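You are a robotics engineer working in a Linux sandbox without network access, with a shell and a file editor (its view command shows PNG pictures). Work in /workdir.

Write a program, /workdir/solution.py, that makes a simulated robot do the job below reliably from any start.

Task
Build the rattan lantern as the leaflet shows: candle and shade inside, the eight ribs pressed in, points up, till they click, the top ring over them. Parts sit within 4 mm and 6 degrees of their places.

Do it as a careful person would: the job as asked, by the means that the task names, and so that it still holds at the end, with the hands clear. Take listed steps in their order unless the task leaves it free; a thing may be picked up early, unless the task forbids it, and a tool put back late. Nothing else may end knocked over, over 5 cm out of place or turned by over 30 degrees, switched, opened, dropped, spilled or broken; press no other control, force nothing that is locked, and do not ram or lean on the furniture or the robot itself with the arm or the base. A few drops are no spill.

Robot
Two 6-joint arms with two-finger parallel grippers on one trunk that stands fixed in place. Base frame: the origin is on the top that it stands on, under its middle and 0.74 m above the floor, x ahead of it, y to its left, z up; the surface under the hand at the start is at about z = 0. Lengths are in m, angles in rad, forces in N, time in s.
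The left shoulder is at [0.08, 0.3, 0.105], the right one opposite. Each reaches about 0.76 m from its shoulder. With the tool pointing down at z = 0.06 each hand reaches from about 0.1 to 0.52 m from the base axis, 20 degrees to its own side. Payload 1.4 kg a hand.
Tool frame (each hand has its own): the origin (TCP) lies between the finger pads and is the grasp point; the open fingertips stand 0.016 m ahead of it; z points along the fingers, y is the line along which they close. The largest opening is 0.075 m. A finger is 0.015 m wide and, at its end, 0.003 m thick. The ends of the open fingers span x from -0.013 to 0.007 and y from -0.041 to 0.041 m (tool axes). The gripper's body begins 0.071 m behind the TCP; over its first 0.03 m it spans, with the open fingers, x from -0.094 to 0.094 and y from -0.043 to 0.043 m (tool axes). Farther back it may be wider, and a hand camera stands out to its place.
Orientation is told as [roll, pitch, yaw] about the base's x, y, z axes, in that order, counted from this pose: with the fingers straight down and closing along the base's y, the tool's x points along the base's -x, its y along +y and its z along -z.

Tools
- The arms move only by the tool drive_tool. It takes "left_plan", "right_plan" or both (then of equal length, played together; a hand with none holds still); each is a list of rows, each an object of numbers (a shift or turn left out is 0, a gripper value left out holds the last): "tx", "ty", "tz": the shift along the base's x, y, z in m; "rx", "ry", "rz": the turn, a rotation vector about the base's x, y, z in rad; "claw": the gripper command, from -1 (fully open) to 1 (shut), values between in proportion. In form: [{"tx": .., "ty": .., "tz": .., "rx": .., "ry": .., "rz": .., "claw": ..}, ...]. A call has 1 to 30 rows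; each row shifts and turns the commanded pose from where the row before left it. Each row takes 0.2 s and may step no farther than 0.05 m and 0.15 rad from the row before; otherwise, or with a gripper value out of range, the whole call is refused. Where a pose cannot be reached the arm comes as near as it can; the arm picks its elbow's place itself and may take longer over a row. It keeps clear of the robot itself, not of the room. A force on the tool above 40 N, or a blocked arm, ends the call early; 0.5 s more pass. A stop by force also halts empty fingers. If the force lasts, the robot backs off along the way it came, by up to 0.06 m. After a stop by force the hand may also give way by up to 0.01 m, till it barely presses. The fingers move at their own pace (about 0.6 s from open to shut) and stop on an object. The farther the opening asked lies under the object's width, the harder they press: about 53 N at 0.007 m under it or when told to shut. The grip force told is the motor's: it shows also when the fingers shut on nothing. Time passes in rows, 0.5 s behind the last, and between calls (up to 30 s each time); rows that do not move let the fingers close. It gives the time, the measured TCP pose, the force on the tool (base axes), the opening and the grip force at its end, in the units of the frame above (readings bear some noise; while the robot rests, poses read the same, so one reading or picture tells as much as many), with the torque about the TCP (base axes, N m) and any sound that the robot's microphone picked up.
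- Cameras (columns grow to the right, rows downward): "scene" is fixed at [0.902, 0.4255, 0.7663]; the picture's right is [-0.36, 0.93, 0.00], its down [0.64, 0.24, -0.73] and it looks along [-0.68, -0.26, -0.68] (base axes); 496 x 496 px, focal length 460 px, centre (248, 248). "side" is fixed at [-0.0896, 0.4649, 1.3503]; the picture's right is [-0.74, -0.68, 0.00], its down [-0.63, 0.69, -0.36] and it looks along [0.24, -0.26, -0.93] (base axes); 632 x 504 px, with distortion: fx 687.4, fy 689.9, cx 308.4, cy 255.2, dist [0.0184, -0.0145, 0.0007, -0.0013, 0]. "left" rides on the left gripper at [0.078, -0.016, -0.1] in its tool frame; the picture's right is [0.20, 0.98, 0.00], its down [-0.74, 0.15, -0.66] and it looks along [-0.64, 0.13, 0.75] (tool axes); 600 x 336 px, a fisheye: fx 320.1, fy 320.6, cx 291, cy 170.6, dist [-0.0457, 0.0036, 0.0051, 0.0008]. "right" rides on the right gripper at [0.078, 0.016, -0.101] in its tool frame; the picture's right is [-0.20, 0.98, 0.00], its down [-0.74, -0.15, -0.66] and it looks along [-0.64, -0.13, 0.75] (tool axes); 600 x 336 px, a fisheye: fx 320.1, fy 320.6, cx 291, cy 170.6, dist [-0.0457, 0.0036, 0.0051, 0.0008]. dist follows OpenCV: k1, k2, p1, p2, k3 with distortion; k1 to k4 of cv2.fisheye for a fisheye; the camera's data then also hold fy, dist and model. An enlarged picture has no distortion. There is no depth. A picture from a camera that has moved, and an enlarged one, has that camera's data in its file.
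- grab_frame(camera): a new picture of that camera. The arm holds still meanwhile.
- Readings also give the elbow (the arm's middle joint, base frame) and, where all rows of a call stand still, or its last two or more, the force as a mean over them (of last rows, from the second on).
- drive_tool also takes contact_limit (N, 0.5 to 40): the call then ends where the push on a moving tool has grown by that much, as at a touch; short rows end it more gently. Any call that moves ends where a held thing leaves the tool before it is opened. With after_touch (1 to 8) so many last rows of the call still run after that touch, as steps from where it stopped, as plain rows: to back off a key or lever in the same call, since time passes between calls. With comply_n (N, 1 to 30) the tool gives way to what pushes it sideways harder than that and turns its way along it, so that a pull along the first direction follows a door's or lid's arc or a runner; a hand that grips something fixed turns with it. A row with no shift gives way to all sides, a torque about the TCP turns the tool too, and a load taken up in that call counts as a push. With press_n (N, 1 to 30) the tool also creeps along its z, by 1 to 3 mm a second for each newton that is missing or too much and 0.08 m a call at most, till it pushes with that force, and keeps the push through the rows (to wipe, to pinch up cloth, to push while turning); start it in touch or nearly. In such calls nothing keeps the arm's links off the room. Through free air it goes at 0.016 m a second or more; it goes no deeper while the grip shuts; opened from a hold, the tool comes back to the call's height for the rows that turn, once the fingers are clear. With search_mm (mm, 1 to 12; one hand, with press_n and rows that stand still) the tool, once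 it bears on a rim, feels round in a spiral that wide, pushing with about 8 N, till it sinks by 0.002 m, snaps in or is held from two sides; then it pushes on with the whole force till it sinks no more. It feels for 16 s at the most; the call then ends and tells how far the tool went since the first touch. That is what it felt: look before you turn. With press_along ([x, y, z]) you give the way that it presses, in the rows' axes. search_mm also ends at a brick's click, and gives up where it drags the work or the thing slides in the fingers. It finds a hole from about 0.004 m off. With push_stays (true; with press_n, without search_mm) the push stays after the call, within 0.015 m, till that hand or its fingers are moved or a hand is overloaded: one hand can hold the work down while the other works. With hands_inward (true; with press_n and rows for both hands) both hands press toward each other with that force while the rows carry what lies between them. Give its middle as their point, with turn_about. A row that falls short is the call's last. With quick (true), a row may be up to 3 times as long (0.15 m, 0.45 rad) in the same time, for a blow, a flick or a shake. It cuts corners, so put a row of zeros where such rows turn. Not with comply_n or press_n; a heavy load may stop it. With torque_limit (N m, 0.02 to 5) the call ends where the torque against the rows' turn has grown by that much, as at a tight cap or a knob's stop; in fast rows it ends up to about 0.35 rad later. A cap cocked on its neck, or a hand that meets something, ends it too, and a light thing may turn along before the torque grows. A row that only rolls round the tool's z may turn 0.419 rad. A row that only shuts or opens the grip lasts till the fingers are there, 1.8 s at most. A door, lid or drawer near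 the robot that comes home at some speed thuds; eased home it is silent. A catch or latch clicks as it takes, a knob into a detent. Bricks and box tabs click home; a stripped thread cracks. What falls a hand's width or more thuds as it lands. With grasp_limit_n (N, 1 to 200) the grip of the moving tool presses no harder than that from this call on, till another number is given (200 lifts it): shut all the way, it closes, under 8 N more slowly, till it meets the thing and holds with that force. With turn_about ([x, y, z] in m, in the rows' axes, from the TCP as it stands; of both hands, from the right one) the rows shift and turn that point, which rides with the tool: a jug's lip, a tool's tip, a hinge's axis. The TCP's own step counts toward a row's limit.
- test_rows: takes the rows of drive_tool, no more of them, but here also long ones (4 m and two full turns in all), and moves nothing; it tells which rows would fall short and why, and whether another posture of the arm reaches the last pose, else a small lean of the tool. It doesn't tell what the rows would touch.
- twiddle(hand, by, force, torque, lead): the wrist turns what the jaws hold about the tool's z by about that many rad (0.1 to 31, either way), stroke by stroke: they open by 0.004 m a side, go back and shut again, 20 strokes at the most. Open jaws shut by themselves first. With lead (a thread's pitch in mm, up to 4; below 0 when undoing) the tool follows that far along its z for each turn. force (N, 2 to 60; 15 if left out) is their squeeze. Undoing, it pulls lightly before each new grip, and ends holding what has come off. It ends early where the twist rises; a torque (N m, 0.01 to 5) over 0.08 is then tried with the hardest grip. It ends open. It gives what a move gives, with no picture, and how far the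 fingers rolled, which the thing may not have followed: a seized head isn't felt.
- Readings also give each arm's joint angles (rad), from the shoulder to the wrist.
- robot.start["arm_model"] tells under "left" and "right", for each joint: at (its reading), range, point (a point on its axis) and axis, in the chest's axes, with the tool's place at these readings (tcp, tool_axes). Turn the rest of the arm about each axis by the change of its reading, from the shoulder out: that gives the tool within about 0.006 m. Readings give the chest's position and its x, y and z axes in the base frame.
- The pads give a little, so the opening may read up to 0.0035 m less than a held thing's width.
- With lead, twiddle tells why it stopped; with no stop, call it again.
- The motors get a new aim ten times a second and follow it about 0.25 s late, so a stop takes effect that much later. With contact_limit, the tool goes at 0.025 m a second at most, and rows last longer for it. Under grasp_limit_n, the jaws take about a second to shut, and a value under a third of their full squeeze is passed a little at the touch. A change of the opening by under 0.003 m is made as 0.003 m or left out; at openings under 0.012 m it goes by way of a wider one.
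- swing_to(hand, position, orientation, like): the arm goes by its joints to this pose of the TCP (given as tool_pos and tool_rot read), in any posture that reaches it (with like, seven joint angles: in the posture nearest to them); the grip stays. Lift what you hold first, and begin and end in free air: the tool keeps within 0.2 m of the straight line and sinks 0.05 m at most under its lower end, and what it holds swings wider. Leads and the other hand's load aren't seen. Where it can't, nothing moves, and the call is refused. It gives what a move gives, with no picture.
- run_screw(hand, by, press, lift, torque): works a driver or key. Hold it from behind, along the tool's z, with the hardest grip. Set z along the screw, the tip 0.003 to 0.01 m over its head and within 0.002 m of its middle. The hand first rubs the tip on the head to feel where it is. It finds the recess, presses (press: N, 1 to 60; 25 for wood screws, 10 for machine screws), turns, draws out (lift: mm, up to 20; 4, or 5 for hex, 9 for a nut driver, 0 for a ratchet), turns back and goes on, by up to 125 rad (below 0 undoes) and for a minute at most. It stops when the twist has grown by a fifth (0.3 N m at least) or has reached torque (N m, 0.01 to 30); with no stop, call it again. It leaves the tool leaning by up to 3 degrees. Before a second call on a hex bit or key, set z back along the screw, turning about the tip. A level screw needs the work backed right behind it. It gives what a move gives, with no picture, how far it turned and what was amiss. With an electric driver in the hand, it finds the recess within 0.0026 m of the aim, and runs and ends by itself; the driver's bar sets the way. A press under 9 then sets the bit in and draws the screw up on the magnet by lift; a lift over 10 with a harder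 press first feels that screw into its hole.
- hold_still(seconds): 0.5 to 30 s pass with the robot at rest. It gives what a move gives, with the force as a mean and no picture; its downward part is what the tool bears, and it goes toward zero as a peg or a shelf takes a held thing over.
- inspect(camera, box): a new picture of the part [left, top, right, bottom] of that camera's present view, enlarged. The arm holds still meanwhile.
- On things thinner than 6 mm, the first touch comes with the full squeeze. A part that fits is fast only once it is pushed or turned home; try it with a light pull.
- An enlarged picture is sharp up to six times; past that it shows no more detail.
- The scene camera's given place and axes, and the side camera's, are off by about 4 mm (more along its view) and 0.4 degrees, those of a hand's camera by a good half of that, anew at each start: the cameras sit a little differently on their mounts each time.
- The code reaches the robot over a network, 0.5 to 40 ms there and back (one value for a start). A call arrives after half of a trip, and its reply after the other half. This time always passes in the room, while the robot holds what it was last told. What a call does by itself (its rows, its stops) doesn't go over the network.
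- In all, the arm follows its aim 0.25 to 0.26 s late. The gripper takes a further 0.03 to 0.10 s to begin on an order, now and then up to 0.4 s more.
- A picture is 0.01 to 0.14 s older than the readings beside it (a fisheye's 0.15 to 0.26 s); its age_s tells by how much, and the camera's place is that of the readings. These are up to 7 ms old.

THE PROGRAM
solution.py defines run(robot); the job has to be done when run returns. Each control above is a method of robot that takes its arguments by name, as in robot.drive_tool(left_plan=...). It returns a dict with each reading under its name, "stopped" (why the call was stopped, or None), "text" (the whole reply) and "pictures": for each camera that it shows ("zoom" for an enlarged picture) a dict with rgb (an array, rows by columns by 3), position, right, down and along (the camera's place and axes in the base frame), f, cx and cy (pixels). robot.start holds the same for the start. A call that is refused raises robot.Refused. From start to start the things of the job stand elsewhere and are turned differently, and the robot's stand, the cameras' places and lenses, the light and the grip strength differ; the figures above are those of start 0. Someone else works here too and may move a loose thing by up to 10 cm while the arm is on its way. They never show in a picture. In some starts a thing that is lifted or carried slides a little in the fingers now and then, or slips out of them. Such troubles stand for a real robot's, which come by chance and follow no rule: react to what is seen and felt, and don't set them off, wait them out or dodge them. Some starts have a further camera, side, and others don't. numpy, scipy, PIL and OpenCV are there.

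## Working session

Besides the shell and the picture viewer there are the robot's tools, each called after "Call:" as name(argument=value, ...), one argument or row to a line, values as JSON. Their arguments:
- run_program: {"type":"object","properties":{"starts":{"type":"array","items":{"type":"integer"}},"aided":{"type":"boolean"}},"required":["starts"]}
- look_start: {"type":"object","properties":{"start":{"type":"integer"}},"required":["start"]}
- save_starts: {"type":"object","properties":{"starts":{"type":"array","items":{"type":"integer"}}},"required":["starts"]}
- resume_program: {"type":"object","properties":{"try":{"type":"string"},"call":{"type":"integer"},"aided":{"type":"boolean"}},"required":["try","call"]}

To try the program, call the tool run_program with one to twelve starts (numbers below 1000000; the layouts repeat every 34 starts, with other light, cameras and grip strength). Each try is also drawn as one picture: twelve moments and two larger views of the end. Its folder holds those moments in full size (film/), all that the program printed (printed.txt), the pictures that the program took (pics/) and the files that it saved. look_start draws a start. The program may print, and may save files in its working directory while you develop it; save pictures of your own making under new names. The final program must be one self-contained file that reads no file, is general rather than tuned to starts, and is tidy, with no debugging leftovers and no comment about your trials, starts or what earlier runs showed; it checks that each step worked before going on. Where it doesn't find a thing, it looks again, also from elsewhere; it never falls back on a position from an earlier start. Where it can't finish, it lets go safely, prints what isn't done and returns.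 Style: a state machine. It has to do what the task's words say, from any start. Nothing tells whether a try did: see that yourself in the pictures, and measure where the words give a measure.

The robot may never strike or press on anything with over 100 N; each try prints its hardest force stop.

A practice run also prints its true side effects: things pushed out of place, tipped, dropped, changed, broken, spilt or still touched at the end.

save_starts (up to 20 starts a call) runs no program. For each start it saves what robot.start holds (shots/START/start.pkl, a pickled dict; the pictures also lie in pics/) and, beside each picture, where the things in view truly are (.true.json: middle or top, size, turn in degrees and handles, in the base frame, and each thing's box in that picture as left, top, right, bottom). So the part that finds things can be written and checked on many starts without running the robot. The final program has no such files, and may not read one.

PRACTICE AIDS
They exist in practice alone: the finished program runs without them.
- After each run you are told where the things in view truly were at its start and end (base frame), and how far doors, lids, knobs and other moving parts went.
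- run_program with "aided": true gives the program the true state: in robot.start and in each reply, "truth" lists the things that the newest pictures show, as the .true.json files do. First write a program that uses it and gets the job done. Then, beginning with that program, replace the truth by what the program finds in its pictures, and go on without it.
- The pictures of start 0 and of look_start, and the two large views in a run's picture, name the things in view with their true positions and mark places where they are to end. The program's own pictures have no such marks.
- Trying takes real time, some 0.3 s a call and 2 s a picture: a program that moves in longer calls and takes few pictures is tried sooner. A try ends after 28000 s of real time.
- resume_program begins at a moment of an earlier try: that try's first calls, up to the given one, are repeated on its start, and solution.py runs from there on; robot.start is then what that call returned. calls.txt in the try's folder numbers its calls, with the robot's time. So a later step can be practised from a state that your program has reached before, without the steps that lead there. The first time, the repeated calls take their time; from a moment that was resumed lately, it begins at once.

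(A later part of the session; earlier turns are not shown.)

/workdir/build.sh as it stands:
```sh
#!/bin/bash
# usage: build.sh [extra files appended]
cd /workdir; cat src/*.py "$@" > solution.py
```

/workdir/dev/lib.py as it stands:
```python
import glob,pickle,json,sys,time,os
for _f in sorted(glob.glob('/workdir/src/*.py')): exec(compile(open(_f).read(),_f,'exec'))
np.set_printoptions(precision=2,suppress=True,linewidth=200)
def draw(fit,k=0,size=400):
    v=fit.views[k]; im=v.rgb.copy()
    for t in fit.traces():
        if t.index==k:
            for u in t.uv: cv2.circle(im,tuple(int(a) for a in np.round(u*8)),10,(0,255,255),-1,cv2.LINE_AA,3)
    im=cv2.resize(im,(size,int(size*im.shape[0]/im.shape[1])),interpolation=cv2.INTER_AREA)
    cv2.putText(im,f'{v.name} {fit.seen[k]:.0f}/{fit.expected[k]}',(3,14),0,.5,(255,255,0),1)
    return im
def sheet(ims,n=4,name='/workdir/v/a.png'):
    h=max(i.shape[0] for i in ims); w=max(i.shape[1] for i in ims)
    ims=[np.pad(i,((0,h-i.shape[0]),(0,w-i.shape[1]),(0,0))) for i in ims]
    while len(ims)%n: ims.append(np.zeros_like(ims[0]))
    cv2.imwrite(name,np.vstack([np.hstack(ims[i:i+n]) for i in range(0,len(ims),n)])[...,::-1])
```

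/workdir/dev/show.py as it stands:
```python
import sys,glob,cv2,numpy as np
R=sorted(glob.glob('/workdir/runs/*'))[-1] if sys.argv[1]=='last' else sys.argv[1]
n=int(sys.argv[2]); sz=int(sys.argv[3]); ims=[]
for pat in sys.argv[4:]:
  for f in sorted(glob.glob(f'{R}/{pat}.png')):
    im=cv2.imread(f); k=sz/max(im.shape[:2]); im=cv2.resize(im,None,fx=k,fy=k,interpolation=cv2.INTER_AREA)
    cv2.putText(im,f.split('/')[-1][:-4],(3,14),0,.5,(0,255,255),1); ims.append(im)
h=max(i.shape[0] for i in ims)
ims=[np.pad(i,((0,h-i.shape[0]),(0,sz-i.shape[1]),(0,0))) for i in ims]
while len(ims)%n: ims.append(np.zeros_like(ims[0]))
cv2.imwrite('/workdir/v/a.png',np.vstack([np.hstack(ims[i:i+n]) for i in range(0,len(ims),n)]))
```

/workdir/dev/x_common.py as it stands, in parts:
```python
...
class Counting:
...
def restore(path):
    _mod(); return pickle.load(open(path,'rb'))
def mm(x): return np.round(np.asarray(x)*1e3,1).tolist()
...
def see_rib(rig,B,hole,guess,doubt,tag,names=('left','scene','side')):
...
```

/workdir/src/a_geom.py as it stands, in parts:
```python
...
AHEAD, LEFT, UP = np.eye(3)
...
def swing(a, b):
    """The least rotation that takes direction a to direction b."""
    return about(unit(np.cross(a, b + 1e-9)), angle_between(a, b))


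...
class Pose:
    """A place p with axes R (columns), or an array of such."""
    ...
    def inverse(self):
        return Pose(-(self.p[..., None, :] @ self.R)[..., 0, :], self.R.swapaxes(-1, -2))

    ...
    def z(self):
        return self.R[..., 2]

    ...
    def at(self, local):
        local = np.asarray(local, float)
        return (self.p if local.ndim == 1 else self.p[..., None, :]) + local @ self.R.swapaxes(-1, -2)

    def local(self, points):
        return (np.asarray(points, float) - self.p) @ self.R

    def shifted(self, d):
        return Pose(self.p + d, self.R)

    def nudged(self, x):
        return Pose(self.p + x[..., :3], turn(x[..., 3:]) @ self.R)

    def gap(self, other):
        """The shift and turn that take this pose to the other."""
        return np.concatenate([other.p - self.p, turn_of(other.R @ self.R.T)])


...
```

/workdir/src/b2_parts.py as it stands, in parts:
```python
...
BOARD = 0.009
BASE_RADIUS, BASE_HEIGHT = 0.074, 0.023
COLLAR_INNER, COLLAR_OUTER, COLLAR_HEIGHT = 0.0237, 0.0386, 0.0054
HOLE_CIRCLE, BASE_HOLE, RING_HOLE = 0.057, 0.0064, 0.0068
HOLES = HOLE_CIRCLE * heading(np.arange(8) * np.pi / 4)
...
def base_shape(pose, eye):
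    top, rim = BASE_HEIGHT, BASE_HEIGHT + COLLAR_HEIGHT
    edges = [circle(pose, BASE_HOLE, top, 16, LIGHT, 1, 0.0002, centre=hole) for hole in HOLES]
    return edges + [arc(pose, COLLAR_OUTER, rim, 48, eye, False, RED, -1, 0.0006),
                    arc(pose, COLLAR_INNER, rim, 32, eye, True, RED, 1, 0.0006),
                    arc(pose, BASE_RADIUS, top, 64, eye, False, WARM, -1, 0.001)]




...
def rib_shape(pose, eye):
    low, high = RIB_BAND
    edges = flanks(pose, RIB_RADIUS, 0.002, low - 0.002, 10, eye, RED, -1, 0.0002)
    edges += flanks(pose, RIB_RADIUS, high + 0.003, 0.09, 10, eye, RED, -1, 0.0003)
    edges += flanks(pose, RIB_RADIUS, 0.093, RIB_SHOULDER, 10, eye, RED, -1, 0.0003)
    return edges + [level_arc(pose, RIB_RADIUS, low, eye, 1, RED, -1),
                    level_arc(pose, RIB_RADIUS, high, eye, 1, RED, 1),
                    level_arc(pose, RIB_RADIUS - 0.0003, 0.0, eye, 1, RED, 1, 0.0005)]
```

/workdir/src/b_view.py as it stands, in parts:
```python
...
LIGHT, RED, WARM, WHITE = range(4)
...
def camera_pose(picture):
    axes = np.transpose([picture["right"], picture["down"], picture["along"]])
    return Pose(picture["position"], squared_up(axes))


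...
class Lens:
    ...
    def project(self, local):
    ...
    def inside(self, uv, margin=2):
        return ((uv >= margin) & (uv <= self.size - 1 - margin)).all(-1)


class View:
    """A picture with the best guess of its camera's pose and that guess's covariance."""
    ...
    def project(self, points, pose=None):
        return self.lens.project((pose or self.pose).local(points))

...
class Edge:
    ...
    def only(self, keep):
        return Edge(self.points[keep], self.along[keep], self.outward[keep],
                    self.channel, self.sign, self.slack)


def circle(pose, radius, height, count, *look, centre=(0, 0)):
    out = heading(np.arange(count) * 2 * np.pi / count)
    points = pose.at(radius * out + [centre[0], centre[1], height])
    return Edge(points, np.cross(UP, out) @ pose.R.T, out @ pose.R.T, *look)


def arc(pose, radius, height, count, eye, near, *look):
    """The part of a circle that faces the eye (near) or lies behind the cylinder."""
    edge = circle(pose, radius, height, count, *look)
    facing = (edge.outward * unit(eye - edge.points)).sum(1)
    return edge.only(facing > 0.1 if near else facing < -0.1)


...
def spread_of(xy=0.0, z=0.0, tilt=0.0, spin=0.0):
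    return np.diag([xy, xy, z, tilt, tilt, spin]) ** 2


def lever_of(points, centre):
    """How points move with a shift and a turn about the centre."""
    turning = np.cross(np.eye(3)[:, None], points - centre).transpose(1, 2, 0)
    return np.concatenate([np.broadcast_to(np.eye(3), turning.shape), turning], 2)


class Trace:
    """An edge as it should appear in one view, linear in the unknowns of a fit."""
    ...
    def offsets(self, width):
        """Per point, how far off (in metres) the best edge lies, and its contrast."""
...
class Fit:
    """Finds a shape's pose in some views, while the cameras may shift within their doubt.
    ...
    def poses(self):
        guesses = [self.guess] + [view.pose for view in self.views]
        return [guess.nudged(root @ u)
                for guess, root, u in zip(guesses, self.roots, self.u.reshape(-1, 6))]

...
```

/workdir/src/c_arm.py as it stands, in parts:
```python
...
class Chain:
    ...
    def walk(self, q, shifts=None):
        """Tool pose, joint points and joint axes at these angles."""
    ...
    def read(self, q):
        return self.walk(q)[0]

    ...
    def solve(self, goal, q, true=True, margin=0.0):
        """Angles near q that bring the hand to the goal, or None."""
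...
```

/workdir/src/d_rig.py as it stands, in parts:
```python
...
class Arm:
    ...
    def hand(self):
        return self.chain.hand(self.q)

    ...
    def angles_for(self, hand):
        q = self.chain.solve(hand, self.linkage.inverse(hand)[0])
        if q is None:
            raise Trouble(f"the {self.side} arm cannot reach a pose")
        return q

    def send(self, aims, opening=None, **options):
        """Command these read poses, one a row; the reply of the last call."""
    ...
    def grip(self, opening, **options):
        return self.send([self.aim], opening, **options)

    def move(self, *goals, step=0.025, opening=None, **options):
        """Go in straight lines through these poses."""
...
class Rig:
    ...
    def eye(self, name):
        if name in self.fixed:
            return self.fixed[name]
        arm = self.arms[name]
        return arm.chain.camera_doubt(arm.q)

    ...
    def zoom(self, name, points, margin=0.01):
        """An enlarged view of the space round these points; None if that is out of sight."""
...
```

View /workdir/v/a.png

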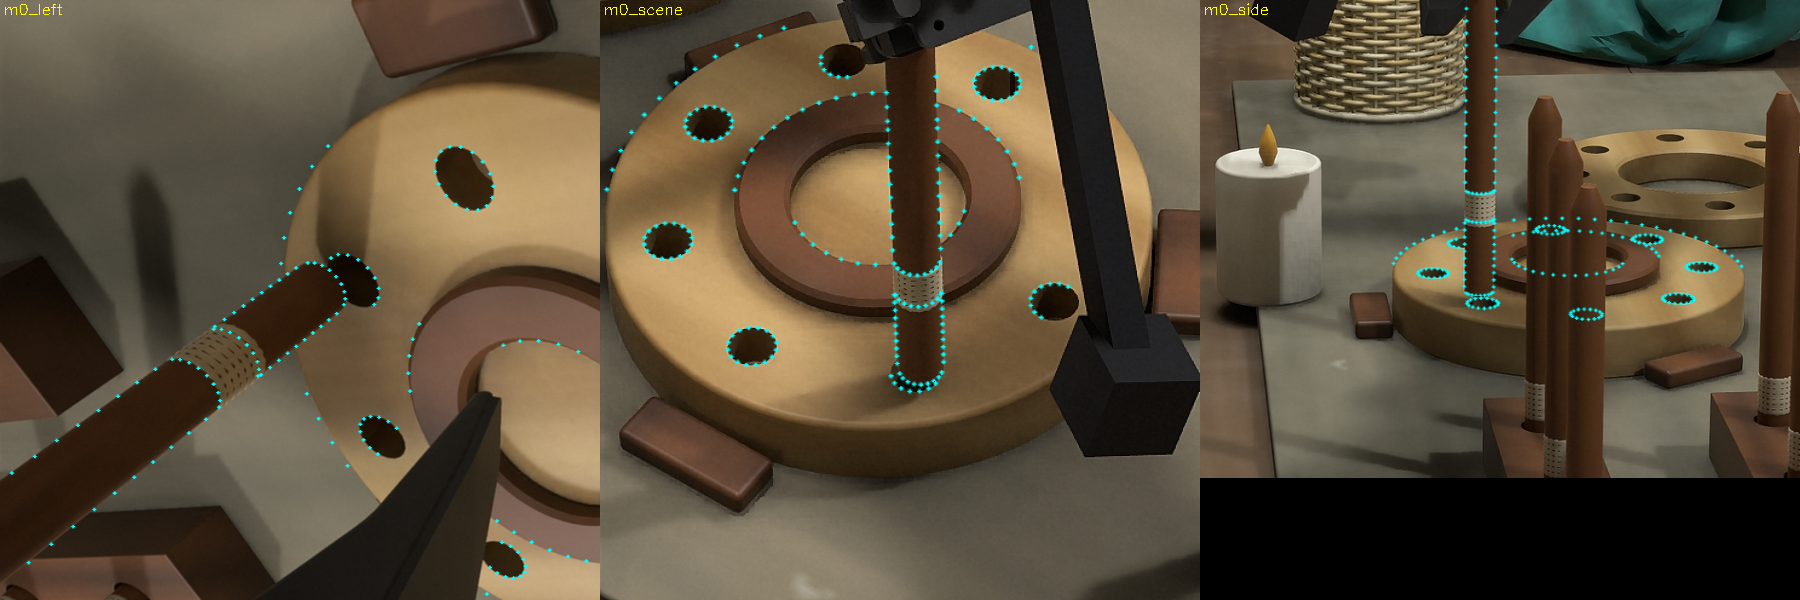

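```bash
cd /workdir && ls runs/010_start17/pics/*zoom.png | tr '\n' ' ' && python3 - <<'EOF'
import cv2,glob,numpy as np
fs=sorted(glob.glob('/workdir/runs/010_start17/pics/*zoom.png'))
ims=[cv2.resize(cv2.imread(fs[i]),(800,800),interpolation=cv2.INTER_CUBIC) for i in (5,9)]
cv2.imwrite('/workdir/v/a.png',np.hstack(ims))
EOF
```

```text
runs/010_start17/pics/003_zoom.png runs/010_start17/pics/004_zoom.png runs/010_start17/pics/007_zoom.png runs/010_start17/pics/009_zoom.png runs/010_start17/pics/012_zoom.png runs/010_start17/pics/015_zoom.png runs/010_start17/pics/019_zoom.png runs/010_start17/pics/022_zoom.png runs/010_start17/pics/024_zoom.png runs/010_start17/pics/028_zoom.png runs/010_start17/pics/039_zoom.png runs/010_start17/pics/040_zoom.png runs/010_start17/pics/041_zoom.png 
```

View /workdir/v/a.png

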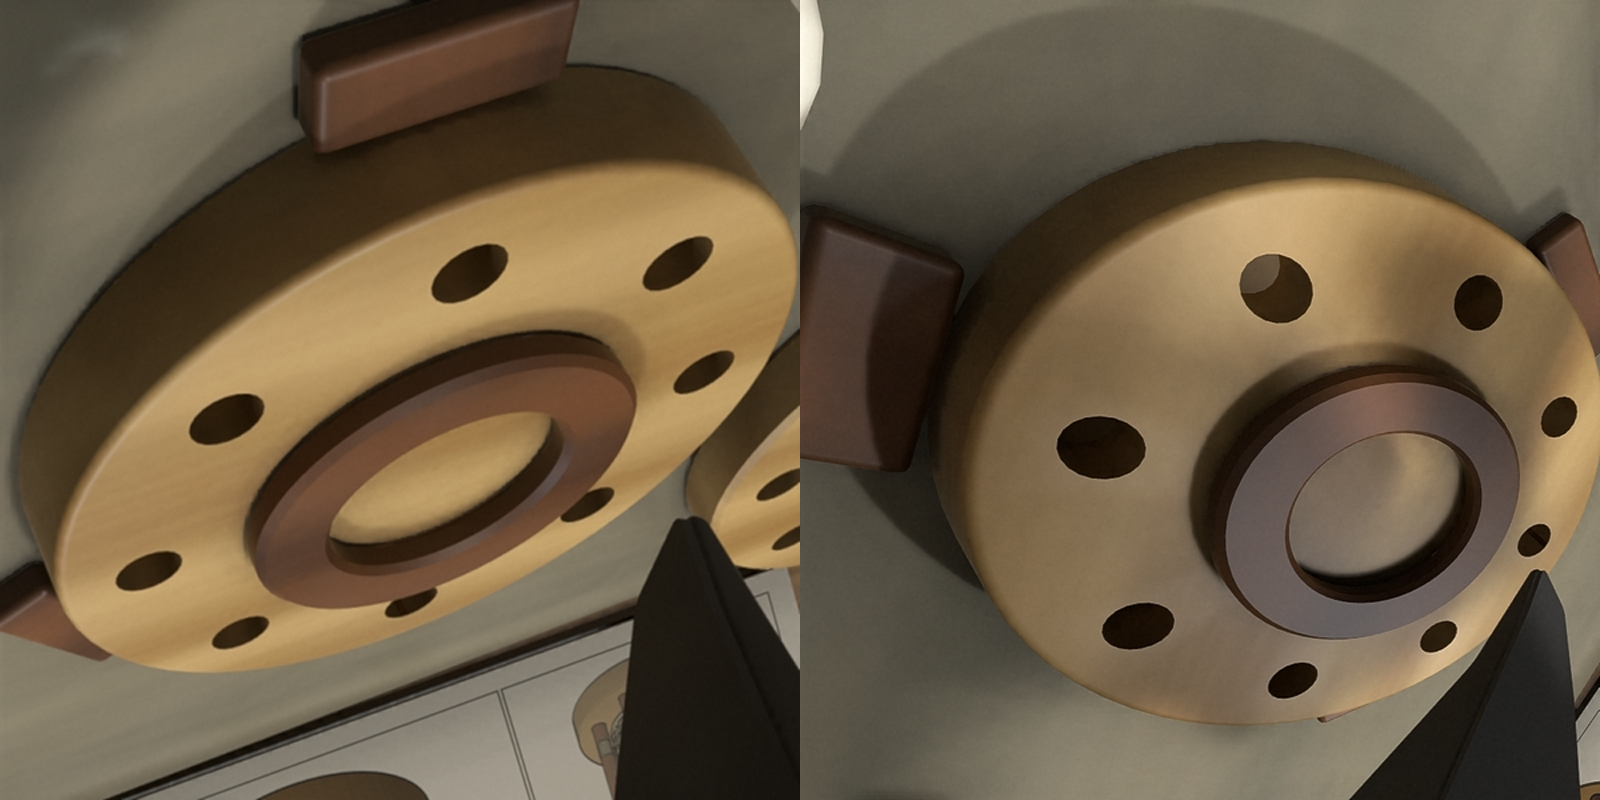

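```bash
cd /workdir && cat >> dev/lib.py <<'EOF'
def load_pic(png):
    j=json.load(open(png[:-4]+'.json')); j['rgb']=cv2.imread(png)[...,::-1].copy(); return j
def tune(items,dims,its=6,width=.0015,fix=()):
    """items: (view,pose,shape(dims)->fn,free 'eye'|'part',hidden) ; joint fit of dims"""
    names=list(dims); d=dict(dims); items=[list(i) for i in items]
    for it in range(its):
        n=len(names); H=np.eye(n)*1e4; b=np.zeros(n); back=[]; stats={}
        for I in items:
            views,pose,shape,free,hid=I; A=[];D=[];r=[];w=[]
            for v in views:
                es=shape(d)(pose,v.pose.p); ds=[shape({**d,k:d[k]+1e-6})(pose,v.pose.p) for k in names]
                for ei,e in enumerate(es):
                    keep=v.lens.inside(v.project(e.points),8)
                    if hid is not None: keep&=~hid(e.points,v.pose.p)
                    if keep.sum()<3 or any(len(x[ei].points)!=len(keep) for x in ds): continue
                    e=e.only(keep); t=Trace(0,v,e,v.pose,lever_of(e.points,pose.p))
                    o,c=t.offsets(width if it<3 else width/2)
                    A.append(np.einsum('ni,nij->nj',t.normal,t.J)/t.scale)
                    D.append(np.stack([((v.project(x[ei].points[keep])-t.uv)*t.normal).sum(1)/t.scale/1e-6 for x in ds],1))
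                    r.append(o); w.append((c>.1)/(1+(o/(width/3 if it<3 else .0003))**2)**2/.0002**2); stats.setdefault(ei,[]).append(o[c>.1])
            A,D,r,w=map(np.concatenate,(A,D,r,w)); Hi=np.linalg.inv((A.T*w)@A+np.eye(6)*1e2); C=(A.T*w)@D
            H+=(D.T*w)@D-C.T@Hi@C; b+=(D.T*w)@r-C.T@Hi@((A.T*w)@r); back.append((Hi,C,(A.T*w)@r))
        for k in fix: H[names.index(k),names.index(k)]+=1e16
        s=np.linalg.solve(H,b)
        for k,x in zip(names,s): d[k]+=x
        for I,(Hi,C,g) in zip(items,back): I[1]=I[1].nudged(Hi@(g-C@s))
    print({k:(round(d[k]*1e3,2),round(1e3*x,2)) for k,x in zip(names,np.sqrt(np.diag(np.linalg.inv(H))))})
    print('mad',{k:round(1e3*np.median(np.abs(np.concatenate(v))),2) for k,v in stats.items()})
    return d,items
EOF
cat > dev/t4.py <<'EOF'
exec(open('/workdir/dev/lib.py').read())
fs=sorted(glob.glob('/workdir/runs/010_start17/pics/*zoom.png'))
B=Pose([.32,.15,BOARD]); items=[]
def shape(d):
    def f(pose,eye):
        top=.023
        E=[circle(pose,d['hole'],top,24,LIGHT,1,centre=h) for h in HOLES]
        return E+[arc(pose,d['co'],top+d['coh'],64,eye,False,RED,-1),arc(pose,d['ci'],top+d['cih'],48,eye,True,RED,1),
          arc(pose,d['R'],top-d['Rd'],96,eye,False,WARM,-1),arc(pose,.074,top-d['H'],96,eye,True,WARM,-1),arc(pose,d['cb'],top,64,eye,True,RED,-1)]
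    return f
for f in fs[:1]+fs[2:10]+fs[10:12]:
    p=load_pic(f); v=View('x',p,camera_pose(p),spread_of(.015,.015,.04,.04))
    F=Fit([v],base_shape,B,np.zeros((6,6)),grain=.005)
    if F.support<.6: print(f,F.support); continue
    v.pose=F.poses()[1]; items.append(([v],B,shape,'part',None))
d,items=tune(items,dict(hole=.0064,co=.0386,coh=.005,ci=.0237,cih=.005,R=.073,Rd=.001,H=.022,cb=.039),8)
ims=[]
for (v,),P,*_ in items[:8]:
    im=v.rgb.copy()
    for e in shape(d)(P,v.pose.p):
        for u in v.project(e.points): cv2.circle(im,tuple(int(a) for a in np.round(u*8)),8,(0,255,255),-1,cv2.LINE_AA,3)
    ims.append(im)
sheet([ims[i] for i in (0,3,4)],3)
EOF
python3 dev/t4.py
```

```text
{'hole': (np.float64(6.25), np.float64(0.01)), 'co': (np.float64(38.4), np.float64(0.03)), 'coh': (np.float64(5.56), np.float64(0.05)), 'ci': (np.float64(23.9), np.float64(0.04)), 'cih': (np.float64(5.76), np.float64(0.08)), 'R': (np.float64(73.76), np.float64(0.03)), 'Rd': (np.float64(0.71), np.float64(0.05)), 'H': (np.float64(20.91), np.float64(0.05)), 'cb': (np.float64(37.73), np.float64(0.02))}
mad {0: np.float64(0.06), 1: np.float64(0.06), 2: np.float64(0.05), 3: np.float64(0.05), 4: np.float64(0.05), 5: np.float64(0.06), 6: np.float64(0.06), 7: np.float64(0.06), 8: np.float64(0.07), 9: np.float64(0.06), 10: np.float64(0.11), 11: np.float64(0.07), 12: np.float64(0.17)}
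```

View /workdir/v/a.png

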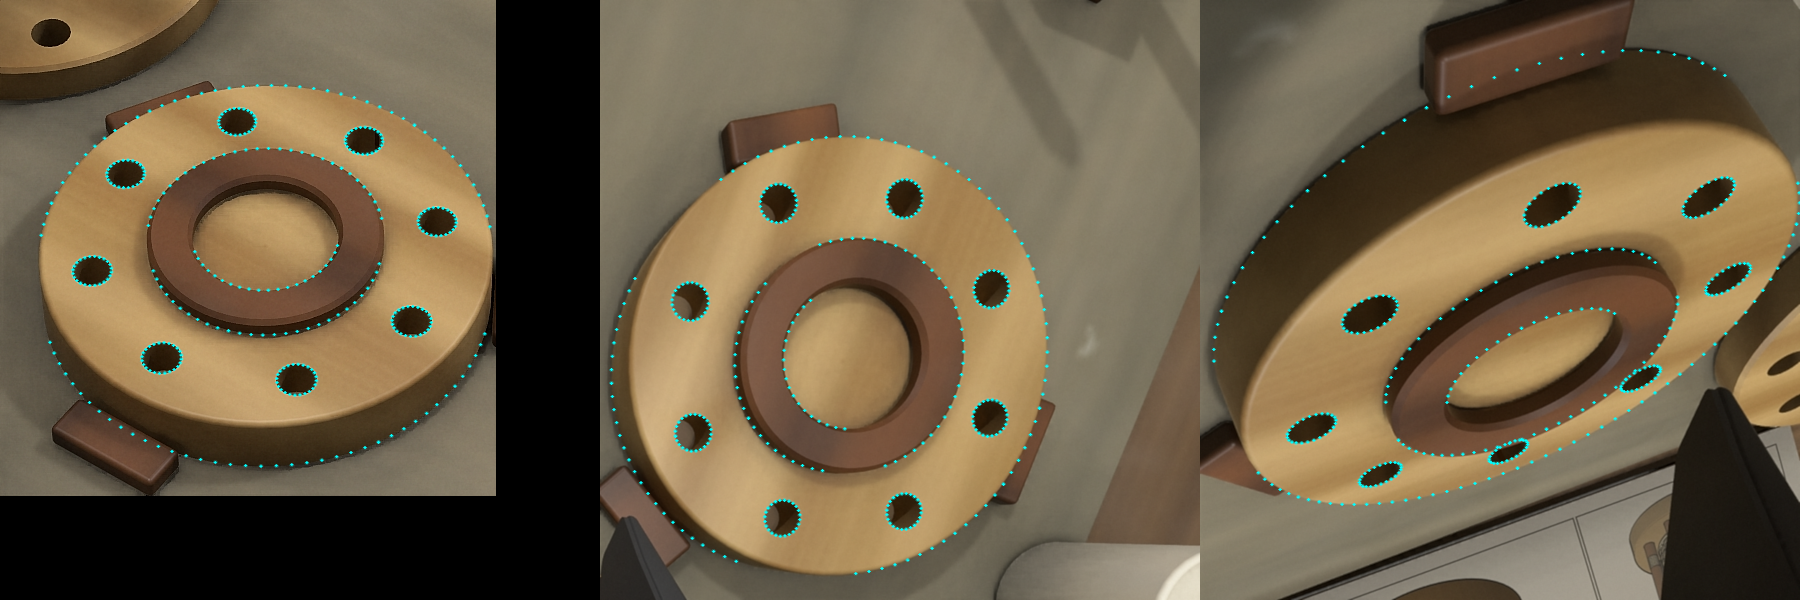

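```bash
cd /workdir && python3 - <<'EOF'
p='src/b2_parts.py'; s=open(p).read()
s=s.replace("BASE_RADIUS, BASE_HEIGHT = 0.074, 0.023","BASE_RADIUS, BASE_HEIGHT = 0.074, 0.0215").replace("0.0237, 0.0386, 0.0054","0.0239, 0.0384, 0.0057").replace("0.057, 0.0064, 0.0068","0.057, 0.00625, 0.0068")
s=s.replace("""RED, -1, 0.0006),
                    arc(pose, COLLAR_INNER, rim, 32, eye, True, RED, 1, 0.0006),
                    arc(pose, BASE_RADIUS, top, 64, eye, False, WARM, -1, 0.001)]""","""RED, -1),
                    arc(pose, COLLAR_INNER, rim, 32, eye, True, RED, 1),
                    arc(pose, BASE_RADIUS - 0.0002, top - 0.0007, 64, eye, False, WARM, -1),
                    arc(pose, BASE_RADIUS, 0.0006, 48, eye, True, WARM, -1, 0.0005)]""")
open(p,'w').write(s)
EOF
cat > dev/e6.py <<'EOF'
def jac(a,point):
    h,P,A=a.chain.walk(a.q); point=h.at(a.hand.local(point))
    return np.vstack([np.cross(A,point-P).T,A.T])
def log(a,tag,r,held,hole):
    qa=a.chain.solve(a.aim,a.q,true=False); rib=a.hand@held
    tau=jac(a,a.hand.p).T@np.r_[r['right_force'],r['right_torque']]
    print(tag,'foot',mm(rib.p-hole),'ax',np.round(np.degrees(rib.z[:2]),1),'dq',mm(a.q-qa),'tau',np.round(tau,2),'F',r['right_force'],{k:v for k,v in r.items() if 'sound' in k or 'hear' in k or (k=='stopped' and v)})
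def run(robot):
    (rig,B,hole),n=restore('/workdir/runs/010_start17/hover.pkl'); rig.robot=Counting(robot,n)
    B=B.shifted([0,0,.0015]); a=rig.arms['right']
    F=see_rib(rig,B,hole,Pose(a.hand.p-[0,0,.131]),spread_of(.004,.003,.03),'m0'); held=a.hand.inverse@F.pose
    def hand_for(foot,axis=UP):
        rib=a.hand@held
        return Pose(foot,swing(rib.z,axis)@rib.R)@held.inverse
    for k in range(2):
        goal=hand_for(hole+[0,0,.002]); r=a.move(goal,goal); log(a,'go',r,held,hole)
        F=see_rib(rig,B,hole,a.hand@held,spread_of(.001,.001,.01),f'm{k+1}'); held=a.hand.inverse@F.pose
    keep((rig,B,hole,held),rig,'aligned')
    for k in range(1,16):
        r=a.move(goal.shifted([0,0,-.002*k])); log(a,k,r,held,hole)
        if a.force[2]>7: break
    F=see_rib(rig,B,hole,a.hand@held,spread_of(.002,.002,.02),'m9')
    keep((rig,B,hole,held),rig,'down')
EOF
./build.sh dev/x_common.py dev/e6.py
```

```text
(no output)
```

Call:
resume_program(
  try="010_start17",
  call=29,
)

```text
start 17: the program ran to its end; ended at 81 s after 29 calls; force stops 0; side effects: ln rib3 is still touched; picture: runs/011_start17/film.png
truly, at the start (base frame, m): battery candle middle [0.196, 0.197, 0.047], turned -23.0 degrees; woven shade middle [0.267, 0.508, 0.062], turned -45.0 degrees; top ring middle [0.402, 0.314, 0.017], turned 92.0 degrees; cane rib middle [0.285, -0.04, 0.084], turned -90.0 degrees; cane rib middle [0.285, -0.095, 0.084], turned -90.0 degrees; cane rib middle [0.285, -0.15, 0.084], turned -90.0 degrees; cane rib middle [0.285, -0.205, 0.084], turned -90.0 degrees; cane rib middle [0.37, -0.04, 0.084], turned -90.0 degrees; cane rib middle [0.37, -0.095, 0.084], turned -90.0 degrees; cane rib middle [0.37, -0.15, 0.084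], turned -90.0 degrees; cane rib middle [0.37, -0.205, 0.084], turned -90.0 degrees; lantern base middle [0.32, 0.15, 0.024], turned -90.0 degrees; lantern work board middle [0.34, 0.15, 0.018], turned -90.0 degrees; leaflet middle [0.607, 0.096, 0.133], turned -93.0 degrees; teal work t-shirt middle [0.466, 0.698, 0.046], its own corners (two of the hem, then the upper outer ends) [[0.509, 0.797, 0.002], [0.49, 0.765, 0.002], [0.426, 0.795, 0.031], [0.44, 0.794, 0.004]], the middle of its top edge [0.445, 0.64, 0.079], 12% lying open
truly, at the end (base frame, m): battery candle middle [0.196, 0.197, 0.047], turned -23.0 degrees; woven shade middle [0.267, 0.508, 0.062], turned -45.0 degrees; top ring middle [0.402, 0.314, 0.017], turned 92.0 degrees; cane rib middle [0.285, -0.04, 0.084], turned -90.0 degrees; cane rib middle [0.285, -0.095, 0.084], turned -90.0 degrees; cane rib middle [0.285, -0.15, 0.084], turned -90.0 degrees; cane rib middle [0.283, 0.116, 0.093], turned -53.0 degrees; cane rib middle [0.37, -0.04, 0.084], turned -90.0 degrees; cane rib middle [0.37, -0.095, 0.084], turned -90.0 degrees; cane rib middle [0.37, -0.15, 0.084], turned -90.0 degrees; cane rib middle [0.37, -0.205, 0.084], turned -90.0 degrees; lantern base middle [0.32, 0.15, 0.024], turned -90.0 degrees; lantern work board middle [0.34, 0.15, 0.018], turned -90.0 degrees; leaflet middle [0.607, 0.096, 0.133], turned -93.0 degrees
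.78]
go foot [-0.8, -1.4, 1.4] ax [0.1 0.4] dq [1.7, 1.8, -3.1, 7.5, 3.4, 0.8] tau [ 0.14  0.22 -0.08 -0.16 -0.05 -0.01] F [0.3, 1.1, -0.3] {}
m2 foot-hole [-0.9, -1.2, 1.4] axis [0.1 0.3] sd [0.1, 0.2, 0.1, 2.7, 1.6] seen [0.91 0.72 0.73]
KEPT aligned call 40
1 foot [0.0, -0.0, 0.6] ax [0.  0.2] dq [1.1, 5.1, -10.8, 9.9, 3.0, 0.3] tau [-0.09 -0.03  0.01  0.04  0.06 -0.03] F [0.1, -0.2, 0.1] {}
2 foot [-0.4, -0.9, -2.3] ax [0.1 0.3] dq [0.3, 4.1, -7.2, 9.3, 1.4, -0.2] tau [ 0.33  0.03 -0.01 -0.01 -0.11  0.06] F [-0.6, 0.5, 0.0] {}
3 foot [-0.1, -1.3, -4.9] ax [0.1 0.3] dq [0.2, 3.0, -3.4, 6.6, 3.8, 1.1] tau [ 0.18 -0.2  -0.68 -0.48 -0.04  0.02] F [0.6, 2.0, 0.8] {}
4 foot [-0.2, -1.4, -6.9] ax [0.  0.2] dq [0.4, 0.4, 0.9, 3.0, 3.8, 1.2] tau [ 0.42 -0.13 -0.22 -0.14 -0.17  0.07] F [-0.6, 0.8, 0.3] {}
5 foot [-0.4, -1.4, -8.6] ax [0.  0.2] dq [0.8, -0.1, 0.3, 4.1, 4.1, 1.5] tau [ 0.35 -0.11 -0.24 -0.16 -0.13  0.06] F [-0.4, 0.9, 0.3] {}
6 foot [-0.3, -1.4, -10.2] ax [0.  0.2] dq [0.5, 0.0, -1.4, 5.7, 3.9, 1.3] tau [-0.15  0.48 -0.14 -0.35  0.07 -0.  ] F [1.3, 1.8, -0.9] {}
7 foot [-0.1, -1.0, -11.5] ax [0.1 0.1] dq [-0.8, 0.4, -4.0, 7.1, 0.9, 0.4] tau [-0.1  -0.77 -0.82 -0.31  0.05  0.04] F [0.4, 0.5, 2.0] {}
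8 foot [1.2, 1.7, -11.9] ax [-0.2 -0.3] dq [-0.6, 0.6, -5.9, -0.2, 1.0, 0.6] tau [-0.07 -1.08 -1.04 -0.35  0.01  0.02] F [0.3, 0.3, 2.7] {}
9 foot [1.9, 3.9, -12.5] ax [-0.3 -0.7] dq [0.2, 0.1, -7.3, -5.2, 0.0, -0.2] tau [ 0.15 -1.53 -1.36 -0.4  -0.08  0.04] F [-0.2, 0.3, 3.8] {}
10 foot [3.0, 5.3, -12.6] ax [-0.5 -1. ] dq [-1.5, -0.7, -10.4, -7.3, -2.3, -1.2] tau [ 0.17 -1.42 -1.55 -0.65 -0.06  0.06] F [0.2, 1.3, 3.5] {}
11 foot [4.6, 8.1, -12.6] ax [-0.8 -1.5] dq [-1.0, -1.1, -12.0, -15.2, -1.1, -0.8] tau [ 0.15 -1.73 -1.86 -0.8  -0.06  0.06] F [0.3, 1.4, 4.1] {}
12 foot [6.2, 11.1, -13.2] ax [-1.1 -2. ] dq [-0.9, -1.7, -10.8, -26.8, -1.2, -0.6] tau [ 0.2  -2.14 -2.05 -0.8  -0.09  0.  ] F [0.0, 0.8, 4.9] {}
13 foot [7.6, 13.9, -13.4] ax [-1.4 -2.6] dq [-0.9, -4.6, -7.1, -39.5, -1.3, -0.4] tau [ 0.53 -2.47 -2.49 -1.03 -0.18  0.07] F [-0.4, 1.7, 5.7] {}
14 foot [8.9, 15.9, -13.6] ax [-1.6 -3.1] dq [-1.3, -6.8, -6.1, -47.2, -1.7, -0.6] tau [-0.21 -2.5  -2.49 -1.03  0.05  0.01] F [0.9, 0.8, 5.7] {}
15 foot [9.3, 18.3, -14.0] ax [-1.8 -3.4] dq [0.7, -6.9, -8.1, -52.2, -0.3, 0.8] tau [ 0.2  -2.31 -2.14 -0.85 -0.08  0.04] F [-0.2, 0.6, 5.1] {}
m9 foot-hole [-0.2, 2.7, -11.5] axis [2.7 1.7] sd [0.1, 0.4, 0.2, 7.7, 2.0] seen [0.55 0.33 0.82]
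KEPT down call 58
```

```bash
cd /workdir && head -4 runs/011_start17/printed.txt && python3 dev/show.py last 3 500 'm2*' 'm9*'
```

```text
m0 foot-hole [-1.9, -3.2, 6.2] axis [0.1 0.7] sd [0.1, 0.2, 0.1, 2.8, 1.6] seen [0.89 0.67 0.83]
go foot [-0.4, -1.3, 1.3] ax [0.1 0.3] dq [0.1, 1.8, -2.5, 6.3, 1.0, -0.7] tau [ 0.28 -0.13 -0.23 -0.13 -0.12  0.05] F [-0.3, 0.7, 0.4] {}
m1 foot-hole [-1.2, -1.1, 1.4] axis [0.  0.4] sd [0.1, 0.2, 0.1, 2.7, 1.6] seen [0.84 0.66 0.78]
go foot [-0.8, -1.4, 1.4] ax [0.1 0.4] dq [1.7, 1.8, -3.1, 7.5, 3.4, 0.8] tau [ 0.14  0.22 -0.08 -0.16 -0.05 -0.01] F [0.3, 1.1, -0.3] {}
```

View /workdir/v/a.png

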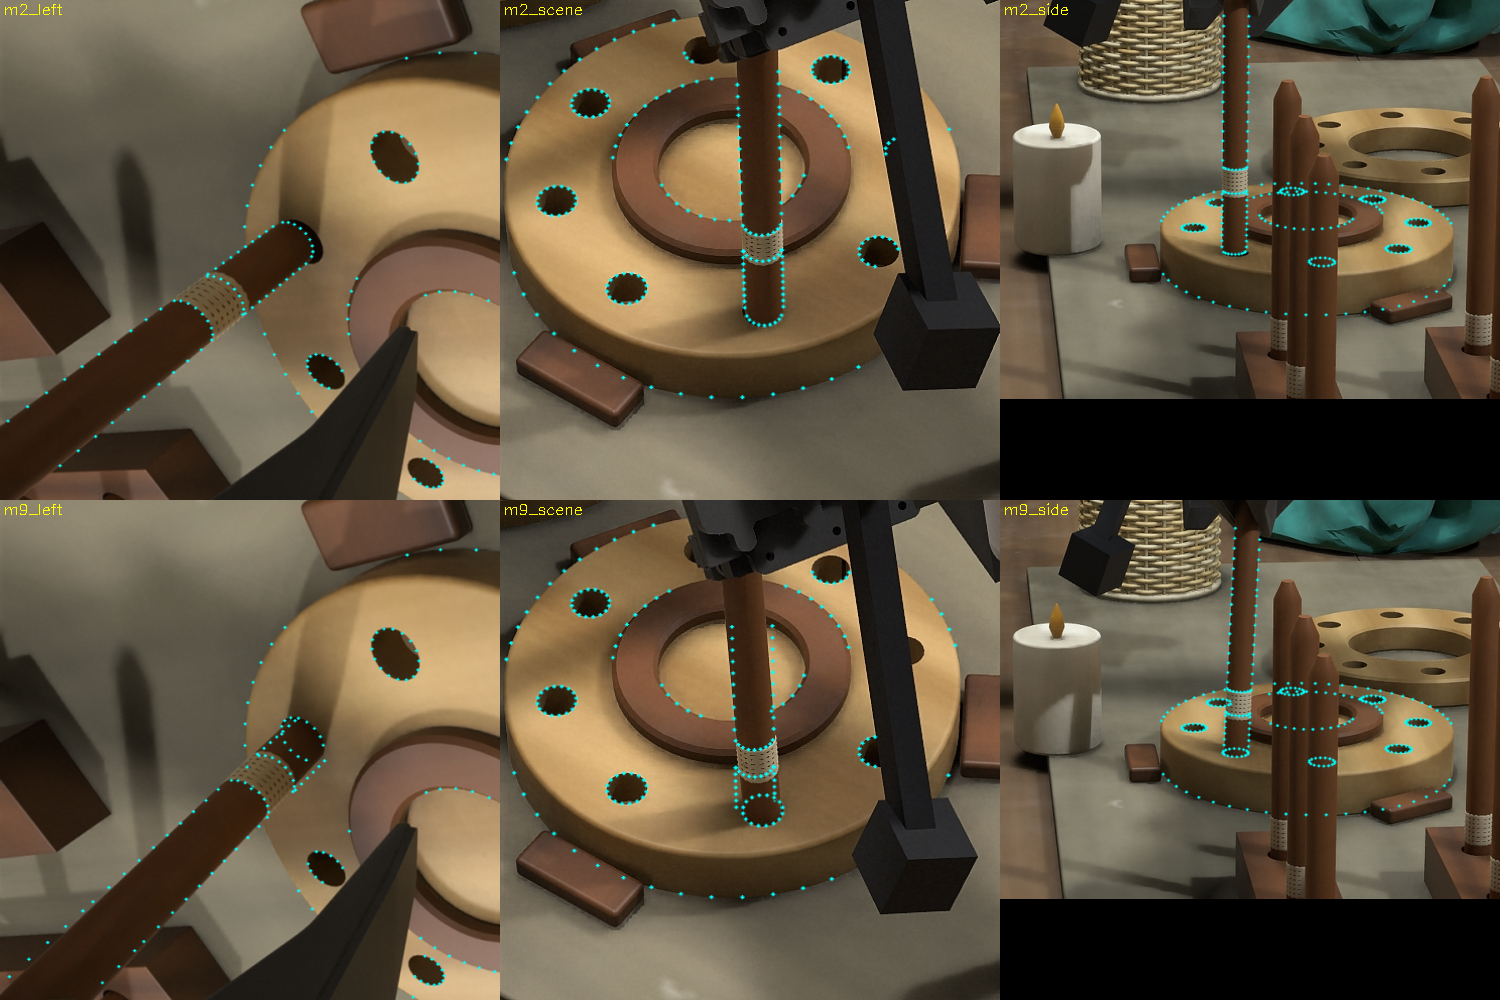

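```bash
cd /workdir && cat > dev/e7.py <<'EOF'
def jac(a,point):
    h,P,A=a.chain.walk(a.q); point=h.at(a.hand.local(point))
    return np.vstack([np.cross(A,point-P).T,A.T])
def log(a,tag,r,held,hole):
    qa=a.chain.solve(a.aim,a.q,true=False); rib=a.hand@held
    tau=jac(a,a.hand.p).T@np.r_[r['right_force'],r['right_torque']]
    print(tag,'tcp',mm(a.hand.p-hole),'ax',np.round(np.degrees(rib.z[:2]),1),'dq',mm(a.q-qa),'tau',np.round(tau,2),'F',r['right_force'],{k:v for k,v in r.items() if k not in('pictures','truth','text','t') and not k.startswith(('left_','right_','chest')) and 'joints allow' not in k and v is not None})
def run(robot):
    (rig,B,hole,held),n=restore('/workdir/runs/011_start17/aligned.pkl'); rig.robot=Counting(robot,n)
    a=rig.arms['right']
    def hand_for(foot,axis=UP):
        rib=a.hand@held
        return Pose(foot,swing(rib.z,axis)@rib.R)@held.inverse
    goal=hand_for(hole+[0,0,-.012]); print(mm(goal.p-hole))
    r=a.move(goal,step=.003); log(a,'in',r,held,hole)
    K=np.array([300,300,300,18,18,18.]); bias=np.zeros(6)
    for f in (3,6,9,12,15,18,21,24,27,30):
        want=goal.shifted([0,0,a.hand.p[2]-goal.p[2]]); q=a.angles_for(want)
        if f>3: bias+=.7*(q-a.q)
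        aim=a.chain.read(q+bias+jac(a,a.hand.p)[2]*-f/K); g=a.aim.gap(aim)
        r=a.send([a.aim.nudged(g/2),aim]); log(a,f,r,held,hole)
        if 'click' in r['text']: print(r['text'][-400:]); break
    F=see_rib(rig,B,hole,Pose(a.hand.p-[0,0,.131]),spread_of(.002,.002,.03),'m9')
    keep((rig,B,hole,held),rig,'down')
    want=goal.shifted([0,0,a.hand.p[2]-goal.p[2]])
    r=a.move(want,step=.01); log(a,'ease',r,held,hole)
    r=a.grip(.03); log(a,'open',r,held,hole)
    a.move(want.shifted([0,0,.06]))
    F=see_rib(rig,B,hole,Pose(hole-[0,0,.02]),spread_of(.002,.004,.03),'m8')
EOF
./build.sh dev/x_common.py dev/e7.py
```

```text
(no output)
```

Call:
resume_program(
  try="011_start17",
  call=40,
)

```text
start 17: the program ran to its end; ended at 86 s after 20 calls; force stops 0; side effects: none; picture: runs/012_start17/film.png
truly, at the start (base frame, m): battery candle middle [0.196, 0.197, 0.047], turned -23.0 degrees; woven shade middle [0.267, 0.508, 0.062], turned -45.0 degrees; top ring middle [0.402, 0.314, 0.017], turned 92.0 degrees; cane rib middle [0.285, -0.04, 0.084], turned -90.0 degrees; cane rib middle [0.285, -0.095, 0.084], turned -90.0 degrees; cane rib middle [0.285, -0.15, 0.084], turned -90.0 degrees; cane rib middle [0.285, -0.205, 0.084], turned -90.0 degrees; cane rib middle [0.37, -0.04, 0.084], turned -90.0 degrees; cane rib middle [0.37, -0.095, 0.084], turned -90.0 degrees; cane rib middle [0.37, -0.15, 0.084], turned -90.0 degrees; cane rib middle [0.37, -0.205, 0.084], turned -90.0 degrees; lantern base middle [0.32, 0.15, 0.024], turned -90.0 degrees; lantern work board middle [0.34, 0.15, 0.018], turned -90.0 degrees; leaflet middle [0.607, 0.096, 0.133], turned -93.0 degrees; teal work t-shirt middle [0.466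, 0.698, 0.046], its own corners (two of the hem, then the upper outer ends) [[0.509, 0.797, 0.002], [0.49, 0.765, 0.002], [0.426, 0.795, 0.031], [0.44, 0.794, 0.004]], the middle of its top edge [0.445, 0.64, 0.079], 12% lying open
truly, at the end (base frame, m): battery candle middle [0.196, 0.197, 0.047], turned -23.0 degrees; woven shade middle [0.267, 0.508, 0.062], turned -45.0 degrees; top ring middle [0.402, 0.314, 0.017], turned 92.0 degrees; cane rib middle [0.285, -0.04, 0.084], turned -90.0 degrees; cane rib middle [0.285, -0.095, 0.084], turned -90.0 degrees; cane rib middle [0.285, -0.15, 0.084], turned -90.0 degrees; cane rib middle [0.28, 0.111, 0.092], turned -54.0 degrees; cane rib middle [0.37, -0.04, 0.084], turned -90.0 degrees; cane rib middle [0.37, -0.095, 0.084], turned -90.0 degrees; cane rib middle [0.37, -0.15, 0.084], turned -90.0 degrees; cane rib middle [0.37, -0.205, 0.084], turned -90.0 degrees; lantern base middle [0.321, 0.151, 0.024], turned -90.0 degrees; lantern work board middle [0.34, 0.15, 0.018], turned -90.0 degrees; leaflet middle [0.607, 0.096, 0.133], turned -93.0 degrees
[2.4, 0.6, 119.7]
in tcp [2.8, 1.0, 119.8] ax [-0.  -0.1] dq [-0.4, 1.3, -1.4, -1.1, -0.7, -1.1] tau [ 0.53 -1.06 -1.38 -0.63 -0.18  0.05] F [-0.1, 2.2, 2.9] {}
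3 tcp [2.4, 0.9, 118.9] ax [-0.   0.1] dq [0.8, -1.9, -4.5, -23.9, 0.4, -1.6] tau [ 0.13 -1.   -0.82 -0.24 -0.07 -0.  ] F [-0.3, -0.1, 2.3] {}
6 tcp [3.6, 2.1, 118.1] ax [-0.3 -0.5] dq [-0.8, -7.3, -2.0, -63.6, -2.7, -2.7] tau [-0.07 -2.54 -2.38 -0.83 -0.05  0.04] F [0.5, 0.5, 6.1] {}
9 tcp [3.0, 1.7, 117.6] ax [ 0.  -0.2] dq [-0.8, -9.4, -9.8, -87.2, -3.3, -0.4] tau [-0.16 -3.27 -2.73 -0.93  0.06  0.01] F [0.0, -0.6, 7.2] {}
12 tcp [1.9, 1.0, 115.9] ax [-0.1 -0. ] dq [1.3, -14.5, -8.4, -115.2, -2.1, -1.0] tau [-0.17 -5.07 -4.09 -1.29  0.01 -0.01] F [-0.3, -1.4, 11.2] {}
15 tcp [2.5, -0.6, 113.7] ax [0.1 0.1] dq [-1.4, -20.9, -9.0, -137.5, -5.6, -3.3] tau [ 0.52 -6.65 -4.99 -1.37 -0.15 -0.05] F [-2.5, -2.4, 14.6] {'heard': 'snap'}
18 tcp [0.6, 0.9, 110.9] ax [-0.1  0.2] dq [3.9, -25.3, -11.6, -160.5, -3.1, -3.6] tau [ 0.24 -8.52 -6.34 -1.74 -0.19  0.06] F [-2.5, -3.7, 18.6] {}
21 tcp [2.0, -1.5, 105.6] ax [0.3 0.3] dq [0.0, -31.0, -7.0, -185.0, -7.3, -4.6] tau [ 0.25 -8.43 -6.92 -2.21 -0.1  -0.02] F [-1.3, -1.3, 18.9] {}
24 tcp [1.6, -0.4, 97.2] ax [0.3 0.7] dq [2.4, -27.6, -15.2, -198.5, -4.3, -2.5] tau [ 0.08 -8.46 -7.39 -2.68  0.08 -0.12] F [-0.1, 0.2, 18.8] {}
27 tcp [3.4, 1.6, 89.4] ax [ 0. -0.] dq [0.5, -28.2, -23.2, -224.4, -7.2, -5.0] tau [  0.28 -11.36  -9.42  -3.08  -0.02  -0.1 ] F [-1.3, -1.1, 25.7] {}
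30 tcp [3.5, 2.1, 85.9] ax [-0.4 -1. ] dq [-2.3, -41.2, -24.1, -265.5, -17.5, -10.6] tau [  0.49 -14.55 -11.39  -3.58  -0.14  -0.08] F [-3.3, -3.9, 32.4] {}
m9 foot-hole [-0.1, -0.5, -45.0] axis [0.2 0.4] sd [0.3, 0.6, 2.0, 7.7, 3.1] seen [0.9  0.55 0.75]
KEPT down call 54
ease tcp [5.1, 8.4, 98.7] ax [-1.4 -2.7] dq [2.4, -11.8, -6.1, -35.7, -1.9, -0.1] tau [-0.23 -4.08 -2.41 -0.41  0.08 -0.08] F [-1.7, -4.3, 8.7] {}
open tcp [2.6, 2.2, 87.5] ax [-0.2 -0.5] dq [0.1, -1.5, 1.0, -8.9, -4.6, -3.5] tau [ 0.02 -0.13 -0.1  -0.06  0.    0.01] F [-0.1, 0.0, 0.2] {}
m8 foot-hole [-0.0, 0.1, -12.4] axis [0.1 0.2] sd [0.1, 0.2, 0.2, 2.8, 1.6] seen [0.9  0.72 0.74]
```

```bash
cd /workdir && python3 dev/show.py last 3 500 'm9*' 'm8*'
```

```text
(no output)
```

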